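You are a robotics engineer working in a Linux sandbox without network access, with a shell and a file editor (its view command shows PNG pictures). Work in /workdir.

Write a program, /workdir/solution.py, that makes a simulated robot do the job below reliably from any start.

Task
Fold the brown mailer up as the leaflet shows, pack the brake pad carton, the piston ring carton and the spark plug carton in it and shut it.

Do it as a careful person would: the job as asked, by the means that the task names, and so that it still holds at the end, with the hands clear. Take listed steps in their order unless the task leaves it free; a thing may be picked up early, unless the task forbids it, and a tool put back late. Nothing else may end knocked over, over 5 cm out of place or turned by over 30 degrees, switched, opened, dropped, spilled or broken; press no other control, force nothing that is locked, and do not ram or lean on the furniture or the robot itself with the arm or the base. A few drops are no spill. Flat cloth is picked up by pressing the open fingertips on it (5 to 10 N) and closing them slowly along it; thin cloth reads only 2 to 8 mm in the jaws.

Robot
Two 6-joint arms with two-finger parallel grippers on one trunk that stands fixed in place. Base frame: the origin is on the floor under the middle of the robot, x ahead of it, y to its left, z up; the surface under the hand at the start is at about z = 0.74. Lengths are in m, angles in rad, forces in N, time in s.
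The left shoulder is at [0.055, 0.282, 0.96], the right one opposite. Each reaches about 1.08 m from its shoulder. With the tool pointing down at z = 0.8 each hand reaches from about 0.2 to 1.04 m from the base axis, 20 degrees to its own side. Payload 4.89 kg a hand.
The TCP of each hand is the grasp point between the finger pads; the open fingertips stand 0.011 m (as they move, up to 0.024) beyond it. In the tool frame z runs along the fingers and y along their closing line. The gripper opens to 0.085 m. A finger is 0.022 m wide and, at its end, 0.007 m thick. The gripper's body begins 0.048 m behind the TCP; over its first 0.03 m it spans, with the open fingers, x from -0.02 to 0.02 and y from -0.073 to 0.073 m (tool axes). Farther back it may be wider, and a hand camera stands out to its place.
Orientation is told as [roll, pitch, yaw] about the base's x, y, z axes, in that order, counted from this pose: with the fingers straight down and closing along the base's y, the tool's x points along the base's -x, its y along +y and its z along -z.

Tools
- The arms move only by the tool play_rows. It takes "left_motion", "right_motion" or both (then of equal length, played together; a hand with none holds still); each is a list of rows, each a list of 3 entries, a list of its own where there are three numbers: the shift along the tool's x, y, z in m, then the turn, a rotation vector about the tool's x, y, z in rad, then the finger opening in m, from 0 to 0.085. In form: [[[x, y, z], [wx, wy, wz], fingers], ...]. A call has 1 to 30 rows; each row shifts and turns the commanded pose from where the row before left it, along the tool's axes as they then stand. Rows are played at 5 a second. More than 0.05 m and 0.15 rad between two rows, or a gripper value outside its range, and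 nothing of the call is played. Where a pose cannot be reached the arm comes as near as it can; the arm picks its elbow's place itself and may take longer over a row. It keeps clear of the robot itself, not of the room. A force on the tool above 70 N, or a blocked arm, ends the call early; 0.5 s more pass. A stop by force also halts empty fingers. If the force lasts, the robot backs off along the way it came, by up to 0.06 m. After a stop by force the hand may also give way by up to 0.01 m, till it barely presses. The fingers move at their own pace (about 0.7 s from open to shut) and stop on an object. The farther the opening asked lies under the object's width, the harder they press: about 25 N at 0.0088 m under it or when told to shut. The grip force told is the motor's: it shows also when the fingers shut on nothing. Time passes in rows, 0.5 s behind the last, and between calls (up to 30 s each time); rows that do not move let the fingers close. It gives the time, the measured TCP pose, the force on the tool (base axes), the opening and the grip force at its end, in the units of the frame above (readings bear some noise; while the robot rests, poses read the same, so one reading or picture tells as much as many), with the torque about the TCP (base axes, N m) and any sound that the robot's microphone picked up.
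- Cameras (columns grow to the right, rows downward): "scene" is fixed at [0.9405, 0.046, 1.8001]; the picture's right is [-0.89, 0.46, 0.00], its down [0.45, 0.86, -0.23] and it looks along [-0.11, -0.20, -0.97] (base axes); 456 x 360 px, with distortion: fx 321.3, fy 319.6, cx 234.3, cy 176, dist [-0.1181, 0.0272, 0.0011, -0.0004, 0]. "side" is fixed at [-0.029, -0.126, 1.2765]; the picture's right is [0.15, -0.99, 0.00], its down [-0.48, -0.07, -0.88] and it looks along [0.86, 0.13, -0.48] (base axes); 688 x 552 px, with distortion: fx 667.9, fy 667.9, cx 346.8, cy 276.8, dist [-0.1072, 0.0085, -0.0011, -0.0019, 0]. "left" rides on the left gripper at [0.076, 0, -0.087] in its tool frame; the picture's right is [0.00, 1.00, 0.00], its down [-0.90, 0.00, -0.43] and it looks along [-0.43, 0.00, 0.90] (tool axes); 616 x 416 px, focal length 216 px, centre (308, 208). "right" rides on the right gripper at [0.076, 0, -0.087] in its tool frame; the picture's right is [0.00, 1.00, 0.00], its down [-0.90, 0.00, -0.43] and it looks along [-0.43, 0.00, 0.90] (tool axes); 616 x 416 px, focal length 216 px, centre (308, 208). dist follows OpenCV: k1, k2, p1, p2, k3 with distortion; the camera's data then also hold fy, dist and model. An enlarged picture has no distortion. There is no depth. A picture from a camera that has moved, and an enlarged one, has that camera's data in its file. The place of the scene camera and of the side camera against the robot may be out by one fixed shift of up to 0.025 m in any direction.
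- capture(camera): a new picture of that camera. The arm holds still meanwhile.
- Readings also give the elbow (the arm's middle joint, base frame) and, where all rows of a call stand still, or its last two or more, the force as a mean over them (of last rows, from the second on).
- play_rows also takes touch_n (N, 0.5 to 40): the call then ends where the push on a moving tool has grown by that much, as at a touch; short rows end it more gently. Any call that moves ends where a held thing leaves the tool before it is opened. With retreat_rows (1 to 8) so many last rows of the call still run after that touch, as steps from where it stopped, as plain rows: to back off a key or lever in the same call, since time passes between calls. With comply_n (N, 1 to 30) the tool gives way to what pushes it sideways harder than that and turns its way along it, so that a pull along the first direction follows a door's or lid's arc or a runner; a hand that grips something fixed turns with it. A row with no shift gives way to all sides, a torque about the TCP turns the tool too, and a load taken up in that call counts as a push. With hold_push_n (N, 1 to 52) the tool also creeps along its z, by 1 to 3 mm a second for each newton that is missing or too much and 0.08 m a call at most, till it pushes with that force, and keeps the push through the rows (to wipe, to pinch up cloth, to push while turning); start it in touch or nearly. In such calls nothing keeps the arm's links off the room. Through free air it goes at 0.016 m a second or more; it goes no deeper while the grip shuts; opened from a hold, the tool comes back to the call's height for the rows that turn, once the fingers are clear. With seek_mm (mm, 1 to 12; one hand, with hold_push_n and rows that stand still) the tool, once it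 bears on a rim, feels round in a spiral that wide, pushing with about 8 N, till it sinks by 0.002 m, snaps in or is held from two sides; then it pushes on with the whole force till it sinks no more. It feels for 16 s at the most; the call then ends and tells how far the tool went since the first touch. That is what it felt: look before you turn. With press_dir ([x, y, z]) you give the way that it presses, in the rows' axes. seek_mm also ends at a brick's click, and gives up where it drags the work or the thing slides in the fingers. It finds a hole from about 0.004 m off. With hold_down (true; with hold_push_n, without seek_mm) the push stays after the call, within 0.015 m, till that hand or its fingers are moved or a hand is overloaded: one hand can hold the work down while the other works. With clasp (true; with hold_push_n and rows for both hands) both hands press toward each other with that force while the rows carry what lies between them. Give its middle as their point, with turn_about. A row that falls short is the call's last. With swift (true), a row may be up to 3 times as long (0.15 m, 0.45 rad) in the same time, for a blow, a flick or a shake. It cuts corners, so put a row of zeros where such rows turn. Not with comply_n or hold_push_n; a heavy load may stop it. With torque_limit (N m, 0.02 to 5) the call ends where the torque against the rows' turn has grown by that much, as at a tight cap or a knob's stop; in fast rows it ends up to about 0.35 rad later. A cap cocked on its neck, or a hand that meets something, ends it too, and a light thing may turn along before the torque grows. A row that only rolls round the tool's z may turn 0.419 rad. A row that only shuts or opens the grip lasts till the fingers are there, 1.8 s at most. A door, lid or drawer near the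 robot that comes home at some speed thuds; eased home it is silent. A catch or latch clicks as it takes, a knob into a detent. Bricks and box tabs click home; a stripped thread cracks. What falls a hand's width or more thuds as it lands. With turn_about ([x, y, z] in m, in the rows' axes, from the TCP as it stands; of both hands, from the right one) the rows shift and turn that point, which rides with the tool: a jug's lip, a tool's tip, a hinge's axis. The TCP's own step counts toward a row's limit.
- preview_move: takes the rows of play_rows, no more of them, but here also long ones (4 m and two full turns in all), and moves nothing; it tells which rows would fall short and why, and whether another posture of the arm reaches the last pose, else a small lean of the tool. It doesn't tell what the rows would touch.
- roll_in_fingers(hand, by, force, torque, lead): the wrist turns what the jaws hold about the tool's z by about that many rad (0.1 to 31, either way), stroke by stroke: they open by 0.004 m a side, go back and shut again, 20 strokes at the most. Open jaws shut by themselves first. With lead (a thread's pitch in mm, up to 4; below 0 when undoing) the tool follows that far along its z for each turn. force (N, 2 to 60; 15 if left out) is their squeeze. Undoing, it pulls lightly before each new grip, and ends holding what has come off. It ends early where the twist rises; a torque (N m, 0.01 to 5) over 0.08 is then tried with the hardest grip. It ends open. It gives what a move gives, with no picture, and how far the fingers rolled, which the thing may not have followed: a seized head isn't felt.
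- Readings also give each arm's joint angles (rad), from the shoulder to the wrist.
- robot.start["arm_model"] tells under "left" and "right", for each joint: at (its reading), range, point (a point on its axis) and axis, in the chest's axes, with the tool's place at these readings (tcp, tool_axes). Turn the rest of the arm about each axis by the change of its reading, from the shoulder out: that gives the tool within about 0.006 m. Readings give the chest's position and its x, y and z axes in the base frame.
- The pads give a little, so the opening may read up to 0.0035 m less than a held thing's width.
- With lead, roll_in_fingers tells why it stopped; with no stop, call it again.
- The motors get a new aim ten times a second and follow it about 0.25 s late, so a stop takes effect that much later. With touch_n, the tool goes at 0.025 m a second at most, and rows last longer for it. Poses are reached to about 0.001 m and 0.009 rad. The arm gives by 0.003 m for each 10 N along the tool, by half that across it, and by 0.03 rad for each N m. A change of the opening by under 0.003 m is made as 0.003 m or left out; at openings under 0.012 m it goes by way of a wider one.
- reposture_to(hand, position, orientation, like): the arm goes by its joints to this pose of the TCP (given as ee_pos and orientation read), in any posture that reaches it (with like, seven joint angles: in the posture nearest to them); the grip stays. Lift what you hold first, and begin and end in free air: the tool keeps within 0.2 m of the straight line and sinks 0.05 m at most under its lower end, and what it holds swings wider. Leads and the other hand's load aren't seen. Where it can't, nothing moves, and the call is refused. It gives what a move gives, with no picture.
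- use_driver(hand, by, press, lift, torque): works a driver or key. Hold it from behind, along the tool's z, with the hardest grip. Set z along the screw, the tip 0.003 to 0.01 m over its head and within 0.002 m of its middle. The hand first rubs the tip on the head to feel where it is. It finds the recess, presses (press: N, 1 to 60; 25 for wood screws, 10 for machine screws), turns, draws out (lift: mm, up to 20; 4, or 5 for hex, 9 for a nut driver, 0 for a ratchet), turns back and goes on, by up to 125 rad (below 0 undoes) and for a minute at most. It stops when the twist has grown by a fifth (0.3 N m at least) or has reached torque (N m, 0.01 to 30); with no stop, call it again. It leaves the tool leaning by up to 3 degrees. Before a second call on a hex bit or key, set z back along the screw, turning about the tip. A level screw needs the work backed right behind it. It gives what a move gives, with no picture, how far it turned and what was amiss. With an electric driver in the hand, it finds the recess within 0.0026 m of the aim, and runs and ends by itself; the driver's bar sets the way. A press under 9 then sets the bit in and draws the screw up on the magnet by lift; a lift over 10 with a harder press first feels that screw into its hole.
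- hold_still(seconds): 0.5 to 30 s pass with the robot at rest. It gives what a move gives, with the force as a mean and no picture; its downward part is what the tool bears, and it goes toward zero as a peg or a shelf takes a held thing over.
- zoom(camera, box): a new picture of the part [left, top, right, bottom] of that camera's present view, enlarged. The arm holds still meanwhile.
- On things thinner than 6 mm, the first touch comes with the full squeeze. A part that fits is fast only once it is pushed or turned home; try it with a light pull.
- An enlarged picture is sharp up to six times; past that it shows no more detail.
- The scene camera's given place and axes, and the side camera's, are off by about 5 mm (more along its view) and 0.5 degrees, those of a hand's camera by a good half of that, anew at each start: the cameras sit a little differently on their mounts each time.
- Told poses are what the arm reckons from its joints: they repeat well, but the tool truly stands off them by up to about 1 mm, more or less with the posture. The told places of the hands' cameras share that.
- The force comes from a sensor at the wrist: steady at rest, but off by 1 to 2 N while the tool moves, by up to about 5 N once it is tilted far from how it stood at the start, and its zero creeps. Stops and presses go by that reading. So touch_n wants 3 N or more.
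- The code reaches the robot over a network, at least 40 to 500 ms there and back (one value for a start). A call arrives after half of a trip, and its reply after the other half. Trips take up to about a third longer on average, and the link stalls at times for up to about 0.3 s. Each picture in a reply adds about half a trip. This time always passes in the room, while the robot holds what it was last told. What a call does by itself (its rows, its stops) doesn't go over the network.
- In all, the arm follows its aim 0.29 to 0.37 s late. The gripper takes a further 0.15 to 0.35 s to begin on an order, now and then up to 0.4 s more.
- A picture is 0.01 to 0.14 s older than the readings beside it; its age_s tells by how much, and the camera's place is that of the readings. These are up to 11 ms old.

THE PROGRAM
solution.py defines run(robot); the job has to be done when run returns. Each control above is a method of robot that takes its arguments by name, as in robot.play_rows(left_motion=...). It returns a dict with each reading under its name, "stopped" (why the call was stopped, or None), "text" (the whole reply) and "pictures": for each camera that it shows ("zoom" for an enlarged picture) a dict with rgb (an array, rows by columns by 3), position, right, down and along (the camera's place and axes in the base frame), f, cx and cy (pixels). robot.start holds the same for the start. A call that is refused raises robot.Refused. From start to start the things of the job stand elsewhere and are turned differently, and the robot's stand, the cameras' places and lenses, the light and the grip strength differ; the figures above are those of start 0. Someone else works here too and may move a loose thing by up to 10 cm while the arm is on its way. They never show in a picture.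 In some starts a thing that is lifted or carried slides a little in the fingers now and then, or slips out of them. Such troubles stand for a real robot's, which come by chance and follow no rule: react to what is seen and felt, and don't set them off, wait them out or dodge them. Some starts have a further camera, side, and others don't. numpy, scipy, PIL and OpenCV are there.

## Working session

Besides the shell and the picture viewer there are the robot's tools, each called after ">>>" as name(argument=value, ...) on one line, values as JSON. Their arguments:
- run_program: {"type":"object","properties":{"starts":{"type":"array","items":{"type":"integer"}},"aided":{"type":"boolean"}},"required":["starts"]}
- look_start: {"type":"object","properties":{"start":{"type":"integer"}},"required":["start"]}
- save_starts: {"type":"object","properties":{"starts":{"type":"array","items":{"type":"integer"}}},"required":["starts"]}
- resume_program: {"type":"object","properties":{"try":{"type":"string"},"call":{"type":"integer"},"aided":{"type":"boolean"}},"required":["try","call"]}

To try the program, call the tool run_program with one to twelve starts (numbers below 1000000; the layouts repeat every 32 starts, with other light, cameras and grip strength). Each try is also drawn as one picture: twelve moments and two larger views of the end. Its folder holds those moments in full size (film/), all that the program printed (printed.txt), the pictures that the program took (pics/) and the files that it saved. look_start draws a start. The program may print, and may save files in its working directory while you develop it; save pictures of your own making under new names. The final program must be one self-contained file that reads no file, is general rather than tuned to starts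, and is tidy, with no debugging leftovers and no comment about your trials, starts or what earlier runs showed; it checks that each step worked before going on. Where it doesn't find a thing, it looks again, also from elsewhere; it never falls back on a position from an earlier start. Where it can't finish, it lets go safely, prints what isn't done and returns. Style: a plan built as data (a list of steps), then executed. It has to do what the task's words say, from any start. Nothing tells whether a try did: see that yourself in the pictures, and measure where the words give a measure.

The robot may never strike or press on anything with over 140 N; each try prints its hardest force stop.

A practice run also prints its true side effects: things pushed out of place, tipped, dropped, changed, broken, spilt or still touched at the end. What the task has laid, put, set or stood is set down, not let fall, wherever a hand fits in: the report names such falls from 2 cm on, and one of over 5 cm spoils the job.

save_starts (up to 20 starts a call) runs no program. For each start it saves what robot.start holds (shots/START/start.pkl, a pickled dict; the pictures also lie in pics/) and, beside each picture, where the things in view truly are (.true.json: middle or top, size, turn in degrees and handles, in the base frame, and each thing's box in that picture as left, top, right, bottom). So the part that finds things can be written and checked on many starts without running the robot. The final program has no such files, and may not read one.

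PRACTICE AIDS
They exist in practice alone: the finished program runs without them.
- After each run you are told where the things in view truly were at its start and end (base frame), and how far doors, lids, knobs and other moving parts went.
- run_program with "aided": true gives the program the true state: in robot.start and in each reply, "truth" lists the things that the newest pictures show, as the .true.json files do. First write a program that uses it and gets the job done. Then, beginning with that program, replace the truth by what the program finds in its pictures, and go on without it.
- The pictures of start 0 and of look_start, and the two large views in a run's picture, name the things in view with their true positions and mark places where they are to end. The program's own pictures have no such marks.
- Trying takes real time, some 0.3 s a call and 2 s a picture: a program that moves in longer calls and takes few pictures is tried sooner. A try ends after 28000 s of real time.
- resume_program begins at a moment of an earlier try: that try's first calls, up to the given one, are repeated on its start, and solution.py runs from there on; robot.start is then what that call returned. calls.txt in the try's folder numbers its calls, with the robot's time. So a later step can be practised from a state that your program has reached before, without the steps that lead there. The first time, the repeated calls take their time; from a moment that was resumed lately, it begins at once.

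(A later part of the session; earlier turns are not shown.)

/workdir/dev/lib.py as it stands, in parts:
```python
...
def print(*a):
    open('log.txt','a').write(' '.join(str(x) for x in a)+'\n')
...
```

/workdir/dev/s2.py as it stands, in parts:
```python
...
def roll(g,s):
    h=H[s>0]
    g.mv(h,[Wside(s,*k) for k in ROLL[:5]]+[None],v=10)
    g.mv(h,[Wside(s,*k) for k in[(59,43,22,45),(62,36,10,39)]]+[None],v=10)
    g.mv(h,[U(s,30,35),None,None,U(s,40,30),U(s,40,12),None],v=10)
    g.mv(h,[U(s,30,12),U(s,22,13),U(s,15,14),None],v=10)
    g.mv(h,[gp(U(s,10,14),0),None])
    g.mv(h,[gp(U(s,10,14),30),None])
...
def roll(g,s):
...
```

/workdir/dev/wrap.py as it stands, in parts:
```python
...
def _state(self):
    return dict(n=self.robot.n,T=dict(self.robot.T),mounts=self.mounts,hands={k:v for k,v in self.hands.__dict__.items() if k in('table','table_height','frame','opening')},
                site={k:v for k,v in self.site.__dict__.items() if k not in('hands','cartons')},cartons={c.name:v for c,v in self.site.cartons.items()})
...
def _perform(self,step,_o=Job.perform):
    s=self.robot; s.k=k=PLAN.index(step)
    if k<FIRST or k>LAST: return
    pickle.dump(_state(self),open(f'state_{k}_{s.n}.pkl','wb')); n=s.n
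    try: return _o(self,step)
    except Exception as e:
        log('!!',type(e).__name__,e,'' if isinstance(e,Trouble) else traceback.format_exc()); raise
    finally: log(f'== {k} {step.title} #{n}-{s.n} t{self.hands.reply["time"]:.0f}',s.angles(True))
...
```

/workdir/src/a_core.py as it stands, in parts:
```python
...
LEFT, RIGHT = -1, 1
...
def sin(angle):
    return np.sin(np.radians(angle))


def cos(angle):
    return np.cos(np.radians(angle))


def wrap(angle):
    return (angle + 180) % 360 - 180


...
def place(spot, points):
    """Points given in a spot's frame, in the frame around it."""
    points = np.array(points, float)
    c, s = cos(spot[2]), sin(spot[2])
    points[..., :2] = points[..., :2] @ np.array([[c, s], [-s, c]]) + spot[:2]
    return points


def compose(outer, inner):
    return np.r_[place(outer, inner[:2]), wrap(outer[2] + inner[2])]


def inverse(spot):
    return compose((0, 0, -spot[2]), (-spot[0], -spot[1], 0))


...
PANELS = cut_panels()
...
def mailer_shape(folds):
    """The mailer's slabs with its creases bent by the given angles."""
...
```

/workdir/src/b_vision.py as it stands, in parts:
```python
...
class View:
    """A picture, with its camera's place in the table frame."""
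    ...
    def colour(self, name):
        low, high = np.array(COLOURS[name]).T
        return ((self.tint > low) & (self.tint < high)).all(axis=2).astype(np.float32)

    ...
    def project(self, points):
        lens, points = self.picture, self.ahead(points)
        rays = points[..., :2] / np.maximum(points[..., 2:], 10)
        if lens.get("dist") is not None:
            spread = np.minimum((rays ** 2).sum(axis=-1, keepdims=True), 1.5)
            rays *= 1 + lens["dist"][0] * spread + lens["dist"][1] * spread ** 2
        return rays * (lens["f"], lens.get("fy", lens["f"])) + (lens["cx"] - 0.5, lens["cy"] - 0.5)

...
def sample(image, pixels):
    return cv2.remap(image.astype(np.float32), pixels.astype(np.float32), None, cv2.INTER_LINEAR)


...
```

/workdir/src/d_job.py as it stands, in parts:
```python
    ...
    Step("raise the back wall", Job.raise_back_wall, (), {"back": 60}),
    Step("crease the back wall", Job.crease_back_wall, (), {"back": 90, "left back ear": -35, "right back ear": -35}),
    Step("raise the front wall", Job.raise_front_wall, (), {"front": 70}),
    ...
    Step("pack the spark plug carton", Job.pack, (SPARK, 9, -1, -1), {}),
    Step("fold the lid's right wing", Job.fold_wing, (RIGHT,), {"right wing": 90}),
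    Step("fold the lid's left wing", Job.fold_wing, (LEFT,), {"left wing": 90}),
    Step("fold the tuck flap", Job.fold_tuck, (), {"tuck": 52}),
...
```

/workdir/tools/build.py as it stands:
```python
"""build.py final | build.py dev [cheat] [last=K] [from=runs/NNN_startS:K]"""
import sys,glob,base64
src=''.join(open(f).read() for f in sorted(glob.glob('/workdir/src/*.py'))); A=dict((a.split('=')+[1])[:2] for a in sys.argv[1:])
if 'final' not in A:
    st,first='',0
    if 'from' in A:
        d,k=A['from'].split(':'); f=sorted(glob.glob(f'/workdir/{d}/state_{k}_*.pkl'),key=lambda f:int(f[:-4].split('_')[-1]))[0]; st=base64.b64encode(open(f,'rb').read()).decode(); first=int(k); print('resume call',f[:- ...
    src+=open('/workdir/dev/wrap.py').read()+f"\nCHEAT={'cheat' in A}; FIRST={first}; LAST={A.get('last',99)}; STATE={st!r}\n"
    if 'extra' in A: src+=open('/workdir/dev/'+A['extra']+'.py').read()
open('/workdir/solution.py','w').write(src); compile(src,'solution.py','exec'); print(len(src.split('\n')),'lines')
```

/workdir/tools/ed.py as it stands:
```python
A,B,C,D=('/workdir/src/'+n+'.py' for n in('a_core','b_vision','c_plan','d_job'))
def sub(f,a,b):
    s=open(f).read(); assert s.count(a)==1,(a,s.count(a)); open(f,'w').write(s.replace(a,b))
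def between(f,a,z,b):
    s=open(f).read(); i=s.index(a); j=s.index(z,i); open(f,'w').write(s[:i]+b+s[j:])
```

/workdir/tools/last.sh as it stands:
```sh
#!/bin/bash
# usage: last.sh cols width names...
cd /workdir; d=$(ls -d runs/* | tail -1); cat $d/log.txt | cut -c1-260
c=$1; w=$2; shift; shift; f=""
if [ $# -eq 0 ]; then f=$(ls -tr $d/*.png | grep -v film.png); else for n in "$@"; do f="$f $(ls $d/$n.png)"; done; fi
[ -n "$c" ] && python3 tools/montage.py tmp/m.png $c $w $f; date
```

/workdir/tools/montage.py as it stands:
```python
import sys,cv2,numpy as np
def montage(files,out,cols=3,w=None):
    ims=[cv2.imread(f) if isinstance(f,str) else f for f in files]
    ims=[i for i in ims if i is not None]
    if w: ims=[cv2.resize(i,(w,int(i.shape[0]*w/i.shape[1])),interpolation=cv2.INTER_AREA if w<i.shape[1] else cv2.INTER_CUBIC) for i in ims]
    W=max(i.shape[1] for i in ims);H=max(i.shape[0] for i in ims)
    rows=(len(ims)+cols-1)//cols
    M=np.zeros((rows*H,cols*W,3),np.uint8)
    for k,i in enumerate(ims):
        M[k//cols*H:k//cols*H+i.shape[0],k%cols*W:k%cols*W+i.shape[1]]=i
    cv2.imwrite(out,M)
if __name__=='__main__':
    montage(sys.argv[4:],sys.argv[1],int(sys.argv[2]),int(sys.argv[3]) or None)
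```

```bash
cd /workdir && tools/last.sh
```

```text
#49 crease_back_wall L -114,147,74.7 F-1,1,2 g0.0 R 169,0,8.1 F-0,-1,2 g70.0 | B=58 LW=10
#50 hold_down R 169,0,5.4 F-5,-3,25 g72.8/9N ERR-0,0,-4 | 
#51 crease_back_wall L -1,34,33.2 F-5,3,8 g0.0 ERR-1,3,3 | B=138 LBE=-4 RBE=-4
#52 crease_back_wall L -1,24,18.1 F-5,0,20 g0.0 ERR-1,1,10 | B=159 LBE=-62 RBE=-62
#53 crease_back_wall L -177,103,113.3 F-2,1,3 g0.0 | LBE=-32 RBE=-32
#54 ease_off R 170,0,14.1 F-0,-1,2 g70.0 ERR0,-0,-11 |  >> LEFT-TOOL row 3 (right 
#55 ease_off L -177,102,113.3 F-2,0,2 g0.0 R 169,1,24.7 F-0,-1,0 g70.0 | 
#56 stand_by L -216,59,130.6 F-0,0,1 g0.0 R 215,59,130.1 F-0,-1,1 g0.0 | 
  see#58 err 0.1,-0.6,-0.5 -> 2880 B=91(159)
== 3 crease the back wall #48-58 t134 B=159 LBE=-32 RBE=-32 LW=10 @-0,1,0
#59 hold_floor L -48,4,4.6 F-0,-1,1 g70.0 | B=90
#60 hold_down L -47,4,2.6 F-5,-1,26 g73.1/11N ERR1,1,-3 | 
#61 raise_front_wall R 55,-108,-16.8 F3,-9,1 g0.0 | 
#62 raise_front_wall R 55,-98,22.2 F4,-6,-3 g0.0 | F=42
#63 raise_front_wall R 55,-34,25.0 F2,-9,9 g0.0 ERR-0,-0,4 | F=135 LFE=-2 RFE=-2
#64 raise_front_wall R 55,-119,79.2 F2,-4,1 g0.0 | F=71
#65 raise_front_wall R 215,-50,130.2 F-0,-0,1 g0.0 | 
#66 ease_off L -47,4,9.3 F-1,0,0 g69.7 ERR-0,0,-12 |  >> LEFT-TOOL row 3 (left h
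#67 ease_off L -48,4,21.9 F-1,-0,0 g69.7 R 215,-50,129.8 F-0,-1,1 g0.0 | 
#68 stand_by L -215,59,129.8 F-1,-0,1 g0.0 R 215,60,130.4 F0,-1,1 g0.0 | 
  see#70 err 0.3,0.1,0.2 -> 2568
== 4 raise the front wall #58-70 t161 F=71 B=90 LBE=-32 RBE=-32 LW=9 @-0,-0,-0
#71 hold_floor L -48,3,4.7 F0,-1,1 g70.8 | 
#72 hold_down L -47,3,2.7 F-5,-0,26 g73.1/13N ERR1,-0,-3 | 
#73 sweep_ears R 127,118,16.3 F-0,-1,2 g0.0 | 
#74 sweep_ears R 57,45,27.7 F1,-4,2 g0.0 | B=81 RBE=162
#75 sweep_ears R 135,-94,14.4 F0,-2,1 g0.0 | 
#76 sweep_ears R 57,-51,29.9 F1,-2,2 g0.0 | F=61 RFE=167 RBE=85
#77 sweep_ears R 100,-29,94.0 F1,-2,1 g0.0 | RFE=87
#78 ease_off L -47,3,8.3 F-0,0,0 g69.2 ERR-1,0,-13 |  >> LEFT-TOOL row 3 (left h
#79 ease_off L -47,3,21.9 F-0,-0,1 g69.2 R 100,-29,93.2 F1,-2,1 g0.0 | 
#80 stand_by L -214,60,129.7 F-0,-0,1 g0.0 R 215,60,130.1 F0,-1,1 g0.0 | 
  see#82 err 0.8,0.6,0.2 -> 1324 RFE=79(87)
== 5 fold in the right ears #70-82 t191 F=60 B=80 RFE=87 LBE=-32 RBE=85 LW=9 @-1,-1,-0
#83 take_front_wall R 55,-70,14.5 F2,-3,2 g50.1 | 
#84 pinch R 54,-64,16.3 F1,-3,1 g2.8/29N | F=72
#85 sweep_ears L -127,120,16.4 F-1,0,2 g0.0 | 
#86 sweep_ears L -58,46,27.3 F-1,0,2 g0.0 | LBE=165
#87 sweep_ears L -136,-93,14.5 F0,0,2 g0.0 | LBE=86
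#88 sweep_ears L -58,-49,29.4 F-0,1,2 g0.0 | LFE=171
#89 sweep_ears L -101,-27,91.8 F-0,-0,1 g0.0 | LFE=90
#90 leave_front_wall R 54,-64,16.3 F1,-2,1 g40.0 | 
#91 leave_front_wall R 54,-86,87.7 F1,-2,1 g40.0 | 
#92 stand_by L -216,60,129.9 F-0,0,1 g0.0 R 214,60,130.3 F-0,-1,1 g0.0 | 
  see#94 err 0.0,-0.3,0.5 -> 1248 RFE=82(87) LFE=85(90)
== 6 fold in the left ears #82-94 t224 F=71 B=80 LFE=90 RFE=87 LBE=86 RBE=85 LW=9 @-0,0,-0
#95 take_front_wall R 54,-67,13.8 F1,-3,1 g49.6 | 
#96 pinch R 55,-64,15.1 F2,-2,3 g2.8/29N | 
#97 lock_left_wall L -65,103,104.4 F-3,-0,2 g0.0 | 
#98 lock_left_wall L -65,71,111.6 F-2,-0,1 g0.0 | B=86
#99 lock_left_wall L -215,61,130.1 F-0,0,1 g0.0 | 
#100 get_under_side L -240,0,9.8 F-1,1,3 g0.0 R 58,-64,20.7 F-0,-2,2 g2.8/29N | RO=8 @1,-1,-0z15 tilt8
#101 get_under_side L -194,1,10.1 F-1,1,3 g0.0 | 
#102 get_under_side L -184,1,45.5 F-1,1,1 g0.0 R 55,-64,15.5 F1,-2,4 g3.1/28N | F=73 LO=28 LT=7 LI=6 RO=1 @-1,-0,-0 tilt1
#103 lock_left_wall R 56,-60,15.9 F3,-0,3 g2.8/29N | F=88
#104 lock_wall L -111,0,97.8 F-2,1,3 g0.0 | LBE=88 LO=80
#105 lock_wall L -88,0,65.9 F-3,1,3 g58.8 | LBE=90 LO=90 LT=39 LI=12 @-0,0,-0
#106 lock_wall L -85,1,12.7 F1,-1,2 g30.5 | LT=98 LI=55 >> LEFT-TOOL row 10 (left 
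#107 lock_wall L -85,0,12.5 F1,-1,3 g30.5 R 56,-59,15.9 F-1,0,1 g2.8/29N | 
#108 lock_wall L -95,1,12.1 F2,0,3 g9.2/34N | LT=72 LI=108
#109 lock_wall L -95,0,10.5 F0,0,1 g30.0 | LT=77 LI=102
#110 lock_wall L -95,0,71.9 F-0,0,0 g30.0 | 
#111 lock_wall L -91,0,60.2 F-0,-0,1 g0.0 | 
#112 lock_wall L -89,-0,54.6 F-1,-0,19 g0.0 ERR1,-0,9 | LT=92 LI=88 >> heard: click, click
#113 lock_wall L -91,0,69.8 F-0,-0,1 g0.0 | 
#114 leave_front_wall R 56,-60,15.2 F1,-1,0 g40.0 | 
#115 leave_front_wall R 56,-62,90.7 F0,-1,-0 g40.0 | 
#116 stand_by L -215,61,130.1 F-0,-0,0 g0.0 R 216,60,130.4 F0,-1,2 g0.0 | 
  see#118 err 0.9,-0.9,0.6 -> 1240 LO=86(90)
== 7 roll the left wall over and lock it #94-118 t282 F=88 B=88 LFE=90 RFE=87 LBE=90 RBE=85 LO=90 LT=92 LI=87 LW=9 @-1,1,-1
#119 take_left_wall L -95,-1,15.1 F-1,-0,1 g36.1 | 
#120 pinch L -96,-0,15.6 F-0,0,0 g9.2/34N | 
#121 get_under_side L -98,-0,16.0 F0,0,1 g9.2/34N R 240,0,10.0 F-2,-2,3 g0.0 | @-2,1,-1z14 tilt7
#122 get_under_side R 194,-1,10.2 F-1,-3,3 g0.0 | 
#123 get_under_side L -96,-1,16.2 F-2,-0,1 g9.2/34N R 184,0,44.9 F-1,-3,2 g0.0 | RO=26 RT=8 RI=7 @-2,0,-1z4 tilt1
#124 lock_wall R 110,0,96.8 F-1,-3,2 g0.0 | RBE=88 RO=79
#125 lock_wall R 87,0,64.5 F1,-2,4 g56.0 | RFE=90 RO=90 RT=40 RI=13 @-2,0,-1
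#126 lock_wall R 85,-0,11.6 F-1,-1,3 g30.8 | RT=99 RI=56
#127 lock_wall R 94,0,11.9 F-3,-1,4 g9.2/33N | RT=73 RI=107
#128 lock_wall R 95,0,11.0 F-0,-0,1 g30.0 | RT=77 RI=102
#129 lock_wall R 95,0,71.4 F-0,-1,0 g30.0 | 
#130 lock_wall R 91,0,59.8 F1,-0,0 g0.0 | 
#131 lock_wall L -95,-0,15.8 F-0,-0,0 g30.5 | 
#132 lock_wall R 92,0,54.8 F-1,-5,20 g0.0 ERR1,0,9 | RT=92 RI=87 @-1,1,-1z4 tilt1 >> heard: click, click
#133 lock_wall R 91,0,68.8 F1,-0,0 g0.0 | @-1,1,-1
#134 stand_by L -214,59,130.4 F-0,1,1 g0.0 R 215,60,130.5 F-1,-1,1 g0.0 | 
  see#136 err 0.8,-1.3,0.5 -> 2400 LO=86(90) RO=86(90) RI=90(87)
== 8 roll the right wall over and lock it #118-136 t319 F=88 B=88 LFE=90 RFE=90 LBE=90 RBE=90 LO=90 LT=91 LI=88 RO=90 RT=93 RI=87 LW=9 @-1,1,-0
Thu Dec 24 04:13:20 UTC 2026
```

```bash
cd /workdir
python3 - <<'EOF'
exec(open('tools/ed.py').read())
sub('dev/wrap.py','''    if k<FIRST or k>LAST: return
    pickle.dump(_state(self),open(f'state_{k}_{s.n}.pkl','wb')); n=s.n
''','''    if k<FIRST or k>LAST+1: return
    pickle.dump(_state(self),open(f'state_{k}_{s.n}.pkl','wb')); n=s.n
    if k>LAST: return
''')
EOF
python3 tools/build.py dev cheat from=runs/050_start4:8
```

```text
resume call 118
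1416 lines
```

>>> resume_program(try="050_start4", call=118, aided=true)

```text
start 4: the program ran to its end; ended at 336 s after 25 calls; force stops 0; side effects: none; picture: runs/051_start4/film.png
truly, at the start (base frame, m): brown mailer middle [0.633, -0.188, 0.741], turned -47.0 degrees; brake pad carton middle [0.471, 0.099, 0.751], turned 166.0 degrees; brown mailer inside top [0.636, -0.185, 0.743], turned -47.0 degrees; piston ring carton middle [0.753, 0.129, 0.749], turned 156.0 degrees; spark plug carton middle [0.861, -0.26, 0.752], turned -55.0 degrees; brown mailer left back ear middle [0.611, -0.043, 0.741], turned to 0.0 degrees (shut 90.0, open 0.0); brown mailer left inner wall middle [0.507, -0.054, 0.741], turned to 0.0 degrees (shut 90.0, open 0.0); brown mailer left lid wing middle [0.684, 0.007, 0.741], turned to 0.0 degrees (shut 90.0, open 0.0); brown mailer front wall middle [0.571, -0.247, 0.741], turned to 0.0 degrees (shut 90.0, open 0.0); brown mailer left wall top middle [0.527, -0.076, 0.741], turned to 0.0 degrees (shut 90.0, open 0.0); brown mailer left outer wall middle [0.547, -0.097, 0.741], turned to -0.0 degrees (shut 90.0, open 0.0); brown mailer right front ear middle [0.655, -0.334, 0.741], turned to -0.0 degrees (shut 90.0, open 0.0); brown mailer left front ear middle [0.489, -0.158, 0.741], turned to -0.0 degrees (shut 90.0, open 0.0); brown mailer right outer wall middle [0.719, -0.279, 0.741], turned to -0.0 degrees (shut 90.0, open 0.0); brown mailer right wall top middle [0.74, -0.301, 0.741], turned to 0.0 degrees (shut 90.0, open 0.0); brown mailer lid middle [0.756, -0.072, 0.741], turned to -0.0 degrees (shut 90.0, open 0.0)
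truly, at the end (base frame, m): brown mailer middle [0.603, -0.218, 0.741], turned -46.0 degrees; brake pad carton middle [0.471, 0.099, 0.751], turned 166.0 degrees; brown mailer inside top [0.605, -0.216, 0.743], turned -46.0 degrees; piston ring carton middle [0.583, -0.196, 0.752], turned 134.0 degrees; spark plug carton middle [0.892, -0.32, 0.752], turned -135.0 degrees; brown mailer left wall top middle [0.536, -0.15, 0.794], turned to 90.8 degrees (shut 90.0, open 0.0); brown mailer left inner wall middle [0.539, -0.153, 0.768], turned to 88.4 degrees (shut 90.0, open 0.0); brown mailer front wall middle [0.56, -0.26, 0.768], turned to 89.2 degrees (shut 90.0, open 0.0); brown mailer back wall middle [0.645, -0.177, 0.768], turned to 89.1 degrees (shut 90.0, open 0.0); brown mailer lid middle [0.646, -0.176, 0.852], turned to 0.4 degrees (shut 90.0, open 0.0); brown mailer left outer wall middle [0.534, -0.148, 0.768], turned to 89.5 degrees (shut 90.0, open 0.0); brown mailer left front ear middle [0.512, -0.174, 0.767], turned to 89.5 degrees (shut 90.0, open 0.0); brown mailer left back ear middle [0.56, -0.127, 0.767], turned to 89.5 degrees (shut 90.0, open 0.0); brown mailer left lid wing middle [0.569, -0.103, 0.854], turned to 9.3 degrees (shut 90.0, open 0.0); brown mailer right lid wing middle [0.72, -0.252, 0.854], turned to 0.0 degrees (shut 90.0, open 0.0); brown mailer right wall top middle [0.669, -0.286, 0.795], turned to 89.1 degrees (shut 90.0, open 0.0)
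truly, parts that move: brown mailer left back ear turns from 90 (shut) to 0 (open) degrees: 0 at the start, -61.7 to 164.8 on the way, 89.5 at the end; brown mailer left inner wall turns from 90 (shut) to 0 (open) degrees: 0 at the start, 0 to 107.9 on the way, 88.4 at the end; brown mailer left lid wing turns from 90 (shut) to 0 (open) degrees: 0 at the start, 0 to 9.5 on the way, 9.3 at the end; brown mailer front wall turns from 90 (shut) to 0 (open) degrees: 0 at the start, 0 to 135.3 on the way, 89.2 at the end; brown mailer left wall top turns from 90 (shut) to 0 (open) degrees: 0 at the start, 0 to 98.3 on the way, 90.8 at the end; brown mailer left outer wall turns from 90 (shut) to 0 (open) degrees: -0 at the start, -0 to 90.5 on the way, 89.5 at the end; brown mailer right front ear turns from 90 (shut) to 0 (open) degrees: -0 at the start, -2 to 166.8 on the way, 89.5 at the end; brown mailer left front ear turns from 90 (shut) to 0 (open) degrees: -0 at the start, -2 to 171.2 on the way, 89.5 at the end
```

```bash
cd /workdir && tools/last.sh | sed -n '16,200p'
```

```text
#134 stand_by L -215,60,130.5 F-0,0,1 g0.0 R 216,60,131.2 F-0,-0,1 g0.0 | 
  see#136 err 0.5,-1.6,0.4 -> 2672 LO=86(90) RO=85(90)
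== 8 roll the right wall over and lock it #118-136 t318 F=88 B=88 LFE=90 RFE=90 LBE=90 RBE=90 LO=90 LT=91 LI=88 RO=90 RT=89 RI=90 LW=9 @-1,2,-0
#137 pick_up L -142,351,55.8 F-0,0,1 g80.9 | 
  cartons#138 blue err 0,-0,0
#139 pick_up L -143,351,24.6 F0,-0,1 g80.9 | 
#140 pick_up L -143,351,4.2 F0,0,1 g80.9 | 
#141 pick_up L -143,351,4.5 F0,0,2 g55.2/28N | 
#142 pick_up L -143,351,46.4 F-0,0,0 g55.2/28N | pis@-144,351,-158z51
#143 pack L -27,3,49.8 F-0,0,1 g45.6 ERR-0,-0,7 | pis@-30,3,180z12 >> LEFT-TOOL row 27 (left 
!! Slipped a carton slipped from the fingers 
== 9 pack the piston ring carton #136-143 t336 F=89 B=89 LFE=90 RFE=90 LBE=90 RBE=90 LO=90 LT=91 LI=88 RO=90 RT=89 RI=90 LW=9 @-1,2,-0
!! END Slipped a carton slipped from the fingers 
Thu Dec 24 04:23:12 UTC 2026
```

```bash
cd /workdir && ls runs/051_start4/pics | tail -n 8 && cat > tools/lk.py <<'EOF'
"""helpers to load saved looks"""
import sys,glob,pickle,types,os,time
exec(compile(''.join(open(f).read() for f in sorted(glob.glob('/workdir/src/*.py'))),'sol','exec'))
np.set_printoptions(precision=1,suppress=True,linewidth=220)
TRUE={'front':'front wall','back':'back wall','lid':'lid','tuck':'tuck flap',**{f'{s} {a}':f'{s} {b}' for s in('left','right') for a,b in(('front ear',)*2,('back ear',)*2,('wall','outer wall'),('rim','wall top'),('lining','inner wall'),('wing','lid wing'))}}
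def load(f):
    d=pickle.load(open(f,'rb')); H=types.SimpleNamespace(**d['hands'])
    d['views']=[View(p,H,d['mounts'][LEFT if c=='left' else RIGHT]) for c,p in d['pics']]
    d['true']=lambda n:compose(inverse(H.table),np.r_[np.array(d['T'][n]['centre'][:2])*1000,d['T'][n]['yaw']])
    d['folds']={k:d['T'][v]['now'] for k,v in TRUE.items() if v in d['T']}
    return d
def draw(view,slabs=(),im=None,col=(0,255,255)):
    im=np.ascontiguousarray(np.asarray(view.picture['rgb'])[:,:,::-1]) if im is None else im
    for s in slabs: cv2.polylines(im,[np.round(view.project(s[1] if len(slabs)==1 else s.mean(0))*8).astype(np.int32)],True,col,1,cv2.LINE_AA,3)
    return im
EOF
cat > tmp/v1.py <<'EOF'
exec(open('/workdir/tools/lk.py').read())
rows=[]
for f in sys.argv[1:]:
    d=load(f); rows.append(np.hstack([draw(v) for v in d['views']]))
cv2.imwrite('/workdir/tmp/m.png',np.vstack(rows))
EOF
python3 tmp/v1.py runs/050_start4/look_070.pkl runs/050_start4/look_094.pkl runs/050_start4/look_136.pkl
```

```text
154_right.json
154_right.png
173_left.json
173_left.png
174_right.json
174_right.png
177_left.json
177_left.png
```

View /workdir/tmp/m.png

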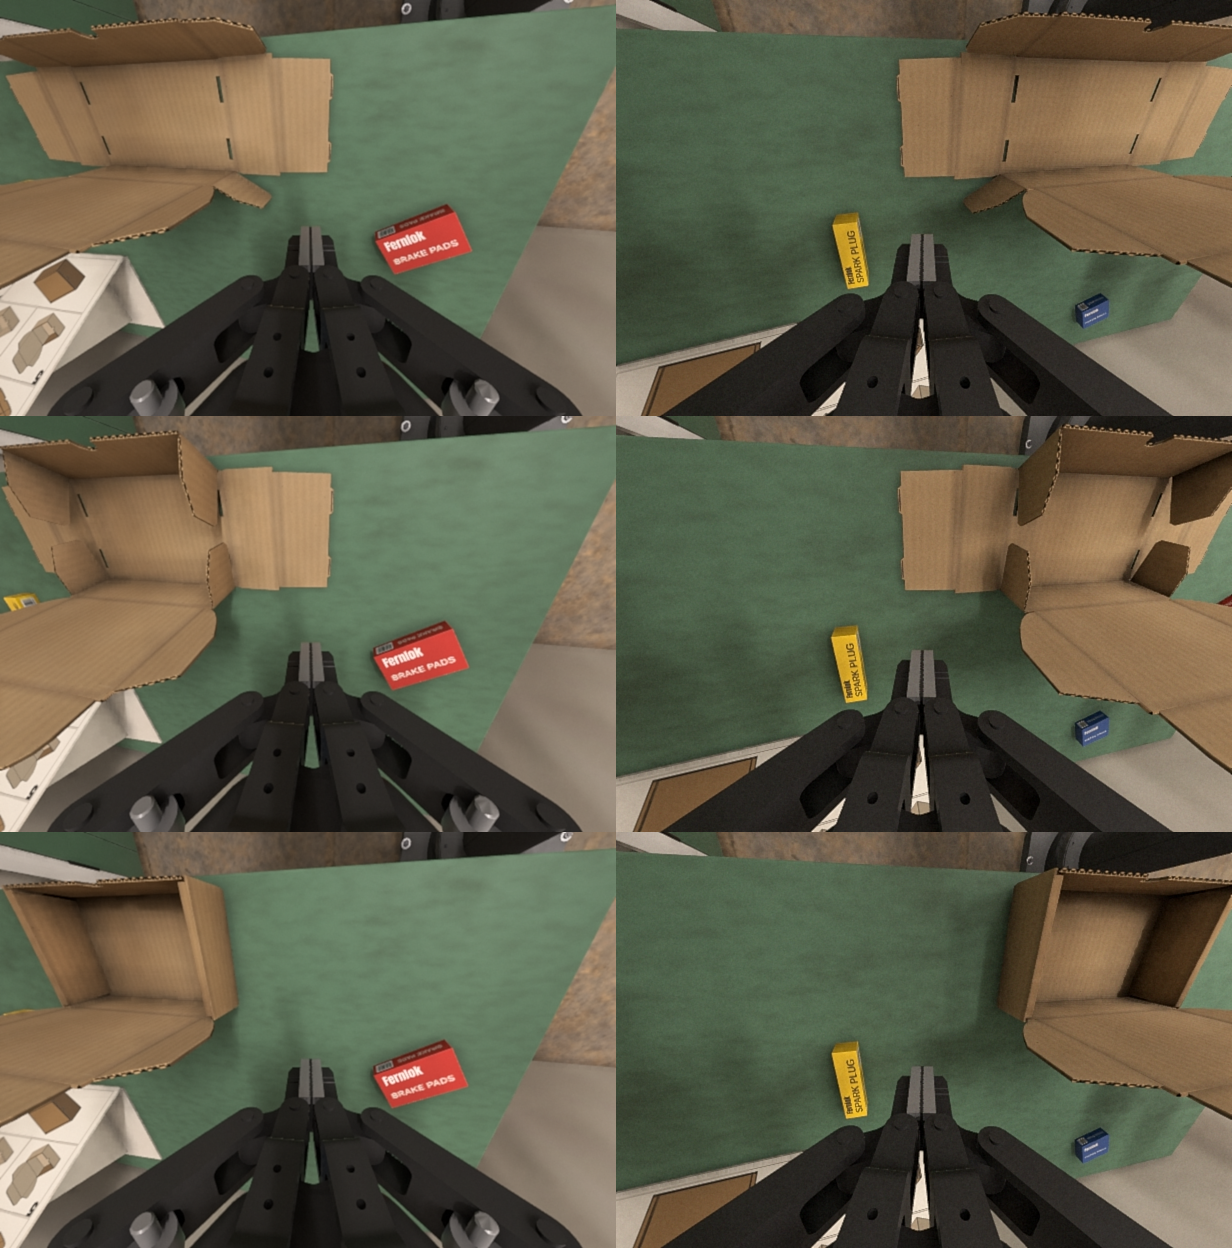

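```bash
cd /workdir && cat > tmp/v2.py <<'EOF'
exec(open('/workdir/tools/lk.py').read())
def slopes(view):
    if not hasattr(view,'slope'):
        im=cv2.GaussianBlur(np.dstack([view.light,view.tint[...,0]]),(0,0),1.0)
        gx,gy=(cv2.Sobel(im,-1,*o)/8 for o in((1,0),(0,1)))
        t=cv2.GaussianBlur(np.dstack([(gx*gx).sum(2),(gx*gy).sum(2),(gy*gy).sum(2)]),(0,0),1.0)
        n=t[...,0]+t[...,2]+float(os.environ.get('E',.02))**2
        view.slope=np.dstack([(t[...,0]-t[...,2])/n,2*t[...,1]/n])
    return view.slope
def evidence(views,piece):
    tot=0
    edge=piece.mean(0); ends=np.roll(edge,-1,0); w=np.linalg.norm(ends-edge,axis=1); w[-1]=0
    for v in views:
        p=v.project(np.linspace(edge,ends,14)); d=p[-1]-p[0]; a=2*np.arctan2(d[:,1],d[:,0])
        s=sample(slopes(v),p[1:-1]); tot+=((s[...,0]*np.cos(a)+s[...,1]*np.sin(a)).mean(0)@w)/w.sum()
    return tot
names=list(PANELS)
for f in sorted(glob.glob('/workdir/runs/04[4-9]*/look*.pkl')+glob.glob('/workdir/runs/05*/look*.pkl')):
    d=pickle.load(open(f,'rb'))
    if d['caller']!='stand_by' or d['step']<2 or d['step']>6: continue
    d=load(f); spot=d['true']('brown mailer'); F=d['folds']; o=[]
    if F['back']>100: F['back']=d['site']['folds']['back'] if '050' in f else 79
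    for n in ('back','front','left front ear','right front ear','left back ear','right back ear','left wing','right wing'):
        A=np.arange(-45,112,3); sc=np.array([evidence(d['views'],place(spot,mailer_shape({**F,n:a})[names.index(n)])) for a in A])
        b=A[sc.argmax()]; rest=sc[abs(A-b)>15].max()
        o.append(f"{F[n]:.0f}>{b}"+('!!' if abs(b-F[n])>8 else '')+f"({sc.max():.1f}/{rest:.1f})")
    print(f[14:-4],*o)
EOF
python3 tmp/v2.py
```

```text
044_start0/look_063 66>12!!(0.3/0.3) 1>-39!!(0.2/0.1) 0>75!!(-0.1/-0.1) 1>111!!(-0.1/-0.2) -1>-45!!(0.2/0.2) -1>102!!(0.2/0.2) 11>60!!(-0.1/-0.1) -0>39!!(-0.0/-0.1)
044_start0/look_075 66>15!!(0.3/0.2) 70>-18!!(0.4/0.1) -1>99!!(0.2/0.2) -1>99!!(0.1/0.1) -1>-45!!(0.2/0.2) -1>99!!(0.2/0.2) 11>60!!(-0.1/-0.1) -0>42!!(-0.0/-0.1)
044_start0/look_087 60>-30!!(0.2/0.1) 60>-39!!(0.3/0.1) -1>99!!(0.3/0.1) 85>18!!(0.3/0.1) -1>96!!(0.2/0.1) 82>-45!!(0.4/0.2) 11>81!!(-0.1/-0.1) -0>108!!(0.0/-0.0)
044_start0/look_099 58>-27!!(0.3/0.2) 70>-45!!(0.3/0.3) 89>15!!(0.0/0.0) 85>9!!(0.2/0.1) 83>-45!!(0.1/0.0) 82>-45!!(0.3/0.2) 11>66!!(-0.2/-0.2) -0>102!!(0.1/-0.0)
044_start0/look_112 58>-24!!(0.3/0.1) 70>-45!!(0.3/0.2) 89>15!!(0.1/0.0) 85>12!!(0.1/0.0) 83>-12!!(0.3/0.2) 82>-45!!(0.3/0.2) 11>69!!(-0.1/-0.2) -0>102!!(0.0/-0.0)
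044_start4/look_048 67>3!!(0.3/0.3) 1>-42!!(0.2/0.0) 0>75!!(-0.1/-0.1) 1>108!!(-0.1/-0.2) -1>96!!(0.2/0.1) -1>102!!(0.2/0.2) 10>57!!(-0.1/-0.2) 0>39!!(-0.0/-0.0)
044_start4/look_060 66>24!!(0.3/0.2) 70>-18!!(0.2/0.1) -1>42!!(0.1/0.1) -1>66!!(0.2/0.1) -1>102!!(0.2/0.1) -1>99!!(0.2/0.2) 10>63!!(-0.1/-0.1) 0>60!!(0.0/-0.0)
044_start4/look_072 61>-27!!(0.2/0.2) 59>-42!!(0.3/0.0) -1>105!!(0.1/0.0) 86>15!!(0.2/0.0) -1>102!!(0.2/0.1) 83>-45!!(0.3/0.2) 10>69!!(-0.1/-0.1) 0>102!!(0.1/0.0)
044_start4/look_084 58>-27!!(0.3/0.3) 71>-42!!(0.4/0.2) 90>21!!(0.1/-0.0) 86>15!!(0.1/-0.1) 85>-45!!(0.1/0.0) 83>-45!!(0.3/0.2) 10>69!!(-0.0/-0.0) 0>78!!(0.1/0.0)
044_start4/look_097 58>-27!!(0.4/0.2) 71>-45!!(0.3/0.2) 90>21!!(0.1/-0.0) 86>15!!(0.1/-0.1) 84>0!!(0.2/0.1) 83>-45!!(0.3/0.1) 10>69!!(-0.0/-0.1) 0>84!!(0.1/0.1)
045_start4/look_070 63>6!!(0.3/-0.0) 69>-36!!(0.1/-0.0) 0>-45!!(0.1/0.1) 0>39!!(0.2/0.1) -1>96!!(0.2/0.1) -1>96!!(0.3/0.1) 10>63!!(0.1/-0.1) 0>108!!(-0.1/-0.2)
046_start4/look_067 66>24!!(0.3/0.2) 90>-27!!(0.4/0.2) -35>33!!(0.3/0.2) -33>51!!(0.4/0.3) -1>105!!(0.1/0.1) -1>99!!(0.2/0.2) 10>60!!(-0.1/-0.2) 0>60!!(0.0/-0.0)
047_start4/look_077 66>27!!(0.3/0.1) 74>-27!!(0.4/0.2) -38>45!!(0.1/0.0) 95>24!!(0.0/-0.1) -1>102!!(0.2/0.1) -1>99!!(0.2/0.1) 10>66!!(-0.1/-0.2) 0>69!!(0.0/-0.0)
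048_start4/look_048 58>27!!(0.2/0.1) 1>-45!!(0.2/0.1) 0>78!!(-0.1/-0.1) 1>108!!(-0.2/-0.2) -0>96!!(0.2/0.1) 0>-45!!(0.2/0.2) 10>111!!(-0.1/-0.1) 0>93!!(0.0/0.0)
048_start4/look_058 79>-3!!(0.3/0.3) 1>-42!!(0.2/0.1) 0>75!!(-0.1/-0.1) 1>108!!(-0.1/-0.2) -10>-45!!(0.2/0.1) -10>66!!(0.3/0.2) 10>63!!(-0.0/-0.0) 0>66!!(-0.0/-0.0)
048_start4/look_070 79>39!!(0.3/0.3) 70>-24!!(0.2/0.2) -1>42!!(0.2/0.1) -1>99!!(0.1/0.1) -10>69!!(0.2/0.2) -10>66!!(0.2/0.1) 10>30!!(-0.0/-0.0) 0>30!!(-0.0/-0.1)
049_start4/look_076 95>27!!(-0.0/-0.1) 1>-45!!(0.2/0.1) 0>93!!(-0.1/-0.1) 1>105!!(-0.1/-0.2) -34>54!!(0.2/0.1) -34>57!!(0.3/0.2) 9>-45!!(0.0/0.0) 0>99!!(0.1/0.1)
050_start4/look_058 90>57!!(0.1/0.1) 1>-42!!(0.2/0.0) 0>72!!(-0.1/-0.1) 1>108!!(-0.2/-0.3) -32>63!!(0.2/0.1) -32>51!!(0.3/0.2) 10>-27!!(-0.0/-0.1) 0>90!!(-0.0/-0.0)
050_start4/look_070 90>48!!(0.1/0.1) 71>-24!!(0.2/0.1) -1>42!!(0.2/0.1) -1>57!!(0.1/0.1) -32>66!!(0.2/0.1) -32>51!!(0.2/0.2) 9>-33!!(-0.1/-0.2) 0>-45!!(-0.1/-0.1)
050_start4/look_082 80>12!!(0.3/0.2) 60>-42!!(0.3/0.1) -1>102!!(0.2/0.1) 87>21!!(0.2/0.0) -32>66!!(0.2/0.0) 85>-45!!(0.3/0.2) 9>63!!(-0.0/-0.1) 0>63!!(-0.1/-0.1)
050_start4/look_094 80>-9!!(0.2/0.2) 71>-45!!(0.4/0.2) 90>12!!(0.1/0.1) 87>15!!(0.1/-0.1) 86>-45!!(0.2/0.2) 85>-42!!(0.3/0.1) 9>-42!!(-0.0/-0.1) 0>66!!(-0.0/-0.1)
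```

```bash
cd /workdir && sed -i 's/tot+=((s/tot-=((s/' tmp/v2.py && python3 tmp/v2.py | cut -c4-
```

```text
_start0/look_063 66>111!!(0.8/0.8) 1>102!!(0.7/0.3) 0>3(1.0/0.7) 1>3(1.3/0.6) -1>0(1.1/0.4) -1>0(1.4/0.5) 11>12(1.2/0.7) -0>0(1.3/0.8)
_start0/look_075 66>111!!(0.9/0.8) 70>102!!(1.5/1.2) -1>3(1.1/0.2) -1>0(1.0/0.2) -1>0(1.1/0.4) -1>3(1.4/0.4) 11>9(1.2/0.7) -0>3(1.3/0.8)
_start0/look_087 60>54(0.9/0.5) 60>63(1.2/1.1) -1>3(1.0/0.3) 85>87(1.0/0.6) -1>0(1.2/0.4) 82>84(1.4/0.4) 11>9(1.3/1.1) -0>3(1.3/1.0)
_start0/look_099 58>54(1.2/0.5) 70>72(1.5/0.7) 89>87(1.6/0.6) 85>87(1.0/0.4) 83>84(1.4/0.8) 82>84(1.4/0.4) 11>9(1.4/1.1) -0>3(1.3/1.0)
_start0/look_112 58>51(1.1/0.4) 70>75(1.5/0.8) 89>90(1.2/0.7) 85>87(1.0/0.4) 83>84(1.3/0.6) 82>84(1.4/0.4) 11>6(1.4/1.1) -0>3(1.4/1.1)
_start4/look_048 67>108!!(0.8/0.8) 1>102!!(0.6/0.2) 0>3(1.2/0.7) 1>3(1.2/0.6) -1>0(1.0/0.4) -1>3(1.2/0.4) 10>9(1.1/0.6) 0>3(1.3/0.7)
_start4/look_060 66>111!!(0.8/0.8) 70>102!!(1.6/1.0) -1>0(1.2/0.3) -1>3(0.8/0.2) -1>3(1.0/0.4) -1>0(1.2/0.4) 10>12(1.1/0.6) 0>3(1.3/0.7)
_start4/look_072 61>57(0.9/0.5) 59>99!!(1.0/0.9) -1>0(1.1/0.3) 86>87(1.1/0.5) -1>3(1.2/0.4) 83>84(1.2/0.5) 10>12(1.2/0.8) 0>3(1.4/1.0)
_start4/look_084 58>54(1.1/0.4) 71>72(1.2/0.6) 90>93(1.3/0.6) 86>87(1.0/0.5) 85>87(1.5/0.9) 83>84(1.1/0.5) 10>9(1.2/0.9) 0>3(1.4/1.1)
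_start4/look_097 58>51(1.1/0.5) 71>72(1.3/0.6) 90>93(1.3/0.7) 86>87(1.0/0.5) 84>87(1.5/0.9) 83>84(1.1/0.6) 10>9(1.3/0.9) 0>3(1.6/1.0)
_start4/look_070 63>69(0.7/0.5) 69>66(1.1/0.8) 0>0(1.4/0.4) 0>3(1.3/0.4) -1>3(1.1/0.5) -1>3(1.2/0.8) 10>9(0.7/0.7) 0>3(1.0/0.9)
_start4/look_067 66>111!!(0.8/0.7) 90>99!!(1.5/0.3) -35>-3!!(0.9/0.8) -33>-6!!(0.9/0.8) -1>0(1.1/0.3) -1>3(1.1/0.4) 10>9(1.1/0.6) 0>6(1.2/0.8)
_start4/look_077 66>111!!(0.9/0.7) 74>78(1.3/1.2) -38>-18!!(0.6/0.5) 95>96(1.2/0.5) -1>3(1.1/0.4) -1>0(1.2/0.5) 10>9(1.1/0.7) 0>0(1.3/0.8)
_start4/look_048 58>105!!(1.0/0.7) 1>99!!(0.7/0.2) 0>3(1.2/0.7) 1>6(1.1/0.5) -0>0(1.4/0.5) 0>6(1.4/0.5) 10>9(1.3/0.8) 0>6(1.5/1.0)
_start4/look_058 79>111!!(1.1/0.8) 1>102!!(0.8/0.3) 0>3(1.3/0.7) 1>6(1.2/0.6) -10>-9(1.3/0.4) -10>-6(1.4/0.5) 10>9(0.9/0.4) 0>3(1.2/0.6)
_start4/look_070 79>111!!(1.2/0.8) 70>102!!(1.6/1.0) -1>3(1.1/0.2) -1>3(0.9/0.2) -10>-9(1.4/0.5) -10>-6(1.4/0.6) 10>6(0.9/0.4) 0>3(1.2/0.6)
_start4/look_076 95>108!!(1.2/0.7) 1>96!!(0.8/0.3) 0>3(1.0/0.6) 1>3(1.2/0.6) -34>-9!!(1.0/0.8) -34>-6!!(0.9/0.8) 9>12(0.8/0.3) 0>3(1.0/0.6)
_start4/look_058 90>111!!(1.2/0.9) 1>102!!(0.7/0.4) 0>3(1.3/0.8) 1>6(1.2/0.6) -32>-12!!(0.9/0.8) -32>-30(0.8/0.7) 10>9(0.8/0.4) 0>3(1.1/0.6)
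_start4/look_070 90>111!!(1.3/1.0) 71>102!!(1.6/0.9) -1>0(1.1/0.2) -1>3(0.9/0.3) -32>-15!!(0.9/0.8) -32>-12!!(0.9/0.8) 9>9(0.8/0.4) 0>0(1.1/0.5)
_start4/look_082 80>78(1.0/0.8) 60>102!!(1.1/1.0) -1>3(1.0/0.3) 87>87(1.1/0.5) -32>-21!!(1.3/0.7) 85>87(1.1/0.7) 9>9(1.0/0.5) 0>0(1.1/0.6)
_start4/look_094 80>78(1.2/0.6) 71>72(1.3/0.7) 90>90(1.3/0.6) 87>87(1.1/0.5) 86>87(1.3/0.8) 85>87(1.1/0.7) 9>12(1.0/0.4) 0>3(1.2/0.6)
```

```bash
cd /workdir && cat > tmp/v2.py <<'EOF'
exec(open('/workdir/tools/lk.py').read())
def slopes(view):
    if not hasattr(view,'slope'):
        im=cv2.GaussianBlur(np.dstack([view.light,view.tint[...,0]]),(0,0),1.0)
        gx,gy=(cv2.Sobel(im,-1,*o)/8 for o in((1,0),(0,1)))
        t=cv2.GaussianBlur(np.dstack([(gx*gx).sum(2),(gx*gy).sum(2),(gy*gy).sum(2)]),(0,0),float(os.environ.get('S',1.0)))
        n=t[...,0]+t[...,2]+float(os.environ.get('E',.02))**2
        near=cv2.dilate(view.colour('card'),np.ones((9,9)))
        view.slope=np.dstack([(t[...,0]-t[...,2])/n,2*t[...,1]/n])*near[...,None]
    return view.slope
def evidence(views,slabs):
    tot=0
    edge=np.concatenate([p.mean(0)[:-1] for p in slabs]); ends=np.concatenate([p.mean(0)[1:] for p in slabs]); w=np.linalg.norm(ends-edge,axis=1)
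    mid=np.concatenate([np.tile(p.mean((0,1)),(p.shape[1]-1,1)) for p in slabs])
    for v in views:
        P=np.linspace(edge,ends,14); p=v.project(P); d=p[-1]-p[0]; a=2*np.arctan2(d[:,1],d[:,0])
        s=sample(slopes(v),p[1:-1]); tot-=((s[...,0]*np.cos(a)+s[...,1]*np.sin(a)).mean(0)@w)
        tot-=sample(v.table,v.project(.75*P+.25*mid)).mean(0)@w
    return tot
names=list(PANELS)
for f in sorted(glob.glob('/workdir/runs/04[4-9]*/look*.pkl')+glob.glob('/workdir/runs/05*/look*.pkl')):
    d=pickle.load(open(f,'rb'))
    if d['caller']!='stand_by' or d['step']<2 or d['step']>7: continue
    d=load(f); spot=d['true']('brown mailer'); F=d['folds']; o=[]
    if F['back']>100: F['back']=d['site']['folds']['back'] if '050' in f else 79
    t=time.time()
    for n in ('back','front','left front ear','right front ear','left back ear','right back ear','left wing','right wing','left wall','right wall','lid','tuck'):
        A=np.arange(-45,112,3); sc=np.array([evidence(d['views'],[place(spot,p) for p in mailer_shape({**F,n:a})]) for a in A])
        b=A[sc.argmax()]; rest=sc[abs(A-b)>15].max()
        o.append(f"{F.get(n,0):.0f}>{b}"+('!!' if abs(b-F.get(n,0))>8 else '')+f"({sc.max()-rest:.0f})")
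    print(f[14:17],f[-7:-4],*o,f'{time.time()-t:.1f}s')
EOF
python3 tmp/v2.py
```

```text
044 063 66>66(1144) 1>3(94) 0>3(44) 1>3(99) -1>0(158) -1>0(173) 11>12(147) -0>0(104) 0>0(220) 0>0(305) 1>0(674) -0>-6(112) 0.8s
044 075 66>66(1065) 70>102!!(56) -1>3(128) -1>0(124) -1>0(174) -1>3(181) 11>9(138) -0>3(85) 0>0(269) 0>0(280) 1>0(664) -0>-6(129) 0.8s
044 087 60>60(1337) 60>63(136) -1>3(97) 85>87(95) -1>0(177) 82>84(145) 11>9(126) -0>3(50) 0>0(273) 0>0(197) 1>0(693) -0>-3(119) 0.8s
044 099 58>57(1447) 70>72(424) 89>87(153) 85>87(120) 83>84(91) 82>84(142) 11>9(132) -0>3(54) 0>3(55) 0>0(201) 1>0(690) -0>-3(99) 0.8s
044 112 58>57(1433) 70>75(363) 89>90(98) 85>87(113) 83>84(116) 82>84(137) 11>6(121) -0>3(46) 40>39(120) 1>3(224) 1>0(758) -0>-3(96) 0.9s
044 048 67>66(1002) 1>6(10) 0>3(72) 1>3(94) -1>0(150) -1>3(166) 10>9(131) 0>3(126) 0>3(202) 0>3(297) 1>0(540) -0>-3(92) 0.9s
044 060 66>66(1066) 70>102!!(47) -1>0(137) -1>0(70) -1>3(153) -1>0(163) 10>12(127) 0>3(102) 0>3(218) 0>3(298) 1>0(499) -0>-6(67) 0.8s
044 072 61>60(1237) 59>60(73) -1>0(106) 86>87(80) -1>3(158) 83>84(104) 10>12(139) 0>3(101) 0>0(250) 0>3(152) 1>0(626) -0>-6(92) 0.8s
044 084 58>60(1337) 71>72(327) 90>93(104) 86>87(97) 85>87(99) 83>84(96) 10>9(134) 0>3(61) 0>0(21) 0>3(204) 0>0(645) -0>-3(78) 0.8s
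044 097 58>57(1223) 71>72(333) 90>93(93) 86>87(101) 84>87(93) 83>84(85) 10>9(127) 0>3(100) 41>39(99) 1>3(209) 0>0(698) -0>-3(88) 0.9s
045 070 63>63(1061) 69>69(234) 0>0(171) 0>3(187) -1>3(144) -1>3(55) 10>9(32) 0>3(20) 0>3(202) 0>3(348) 1>0(288) -0>0(31) 0.8s
046 067 66>66(960) 90>93(307) -35>-33(78) -33>-33(70) -1>0(162) -1>3(141) 10>9(125) 0>6(69) 0>0(248) 0>3(313) 1>0(501) -0>-6(61) 0.8s
047 077 66>66(1043) 74>75(185) -38>-39(18) 95>96(137) -1>3(149) -1>0(154) 10>9(120) 0>0(121) 0>3(265) 0>3(260) 1>0(559) -0>-6(108) 0.9s
048 048 58>60(995) 1>6(34) 0>3(74) 1>6(88) -0>0(175) 0>6(178) 10>9(145) 0>6(83) 0>0(197) 0>3(294) 1>0(638) -0>0(128) 0.8s
048 058 79>81(747) 1>6(38) 0>3(83) 1>6(81) -10>-9(198) -10>-6(178) 10>9(116) 0>3(129) 0>0(236) -0>3(342) 1>0(456) -0>0(47) 0.9s
048 070 79>78(826) 70>102!!(153) -1>3(122) -1>0(96) -10>-9(195) -10>-6(161) 10>6(121) 0>3(135) 0>3(243) 0>3(323) 1>0(504) -0>0(50) 0.9s
049 076 95>96(1430) 1>6(25) 0>3(70) 1>3(89) -34>-33(60) -34>-33(67) 9>12(104) 0>3(125) 0>3(266) 0>3(352) 0>0(260) 0>-3(11) 0.9s
050 058 90>90(626) 1>6(105) 0>3(75) 1>6(92) -32>-30(76) -32>-30(74) 10>9(98) 0>3(133) 0>3(262) -0>3(334) 1>0(252) -0>-6(20) 0.9s
050 070 90>90(645) 71>102!!(127) -1>0(128) -1>0(97) -32>-30(72) -32>-33(52) 9>9(106) 0>0(148) 0>3(282) 0>3(315) 1>0(382) -0>-9!!(26) 0.9s
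050 082 80>81(982) 60>63(64) -1>3(108) 87>87(89) -32>-21!!(113) 85>87(109) 9>9(118) 0>0(126) 0>3(271) 0>3(212) 1>0(501) -0>-3(42) 0.9s
050 094 80>81(1074) 71>72(361) 90>90(109) 87>87(105) 86>87(116) 85>87(121) 9>12(138) 0>3(134) 0>-33!!(16) 0>3(241) 0>0(506) -0>-3(50) 0.9s
050 118 88>87(704) 88>90(331) 90>81!!(18) 87>87(87) 90>78!!(7) 85>84(82) 9>9(141) 0>3(149) 90>90(354) 1>3(273) 0>0(238) -0>3(25) 0.9s
```

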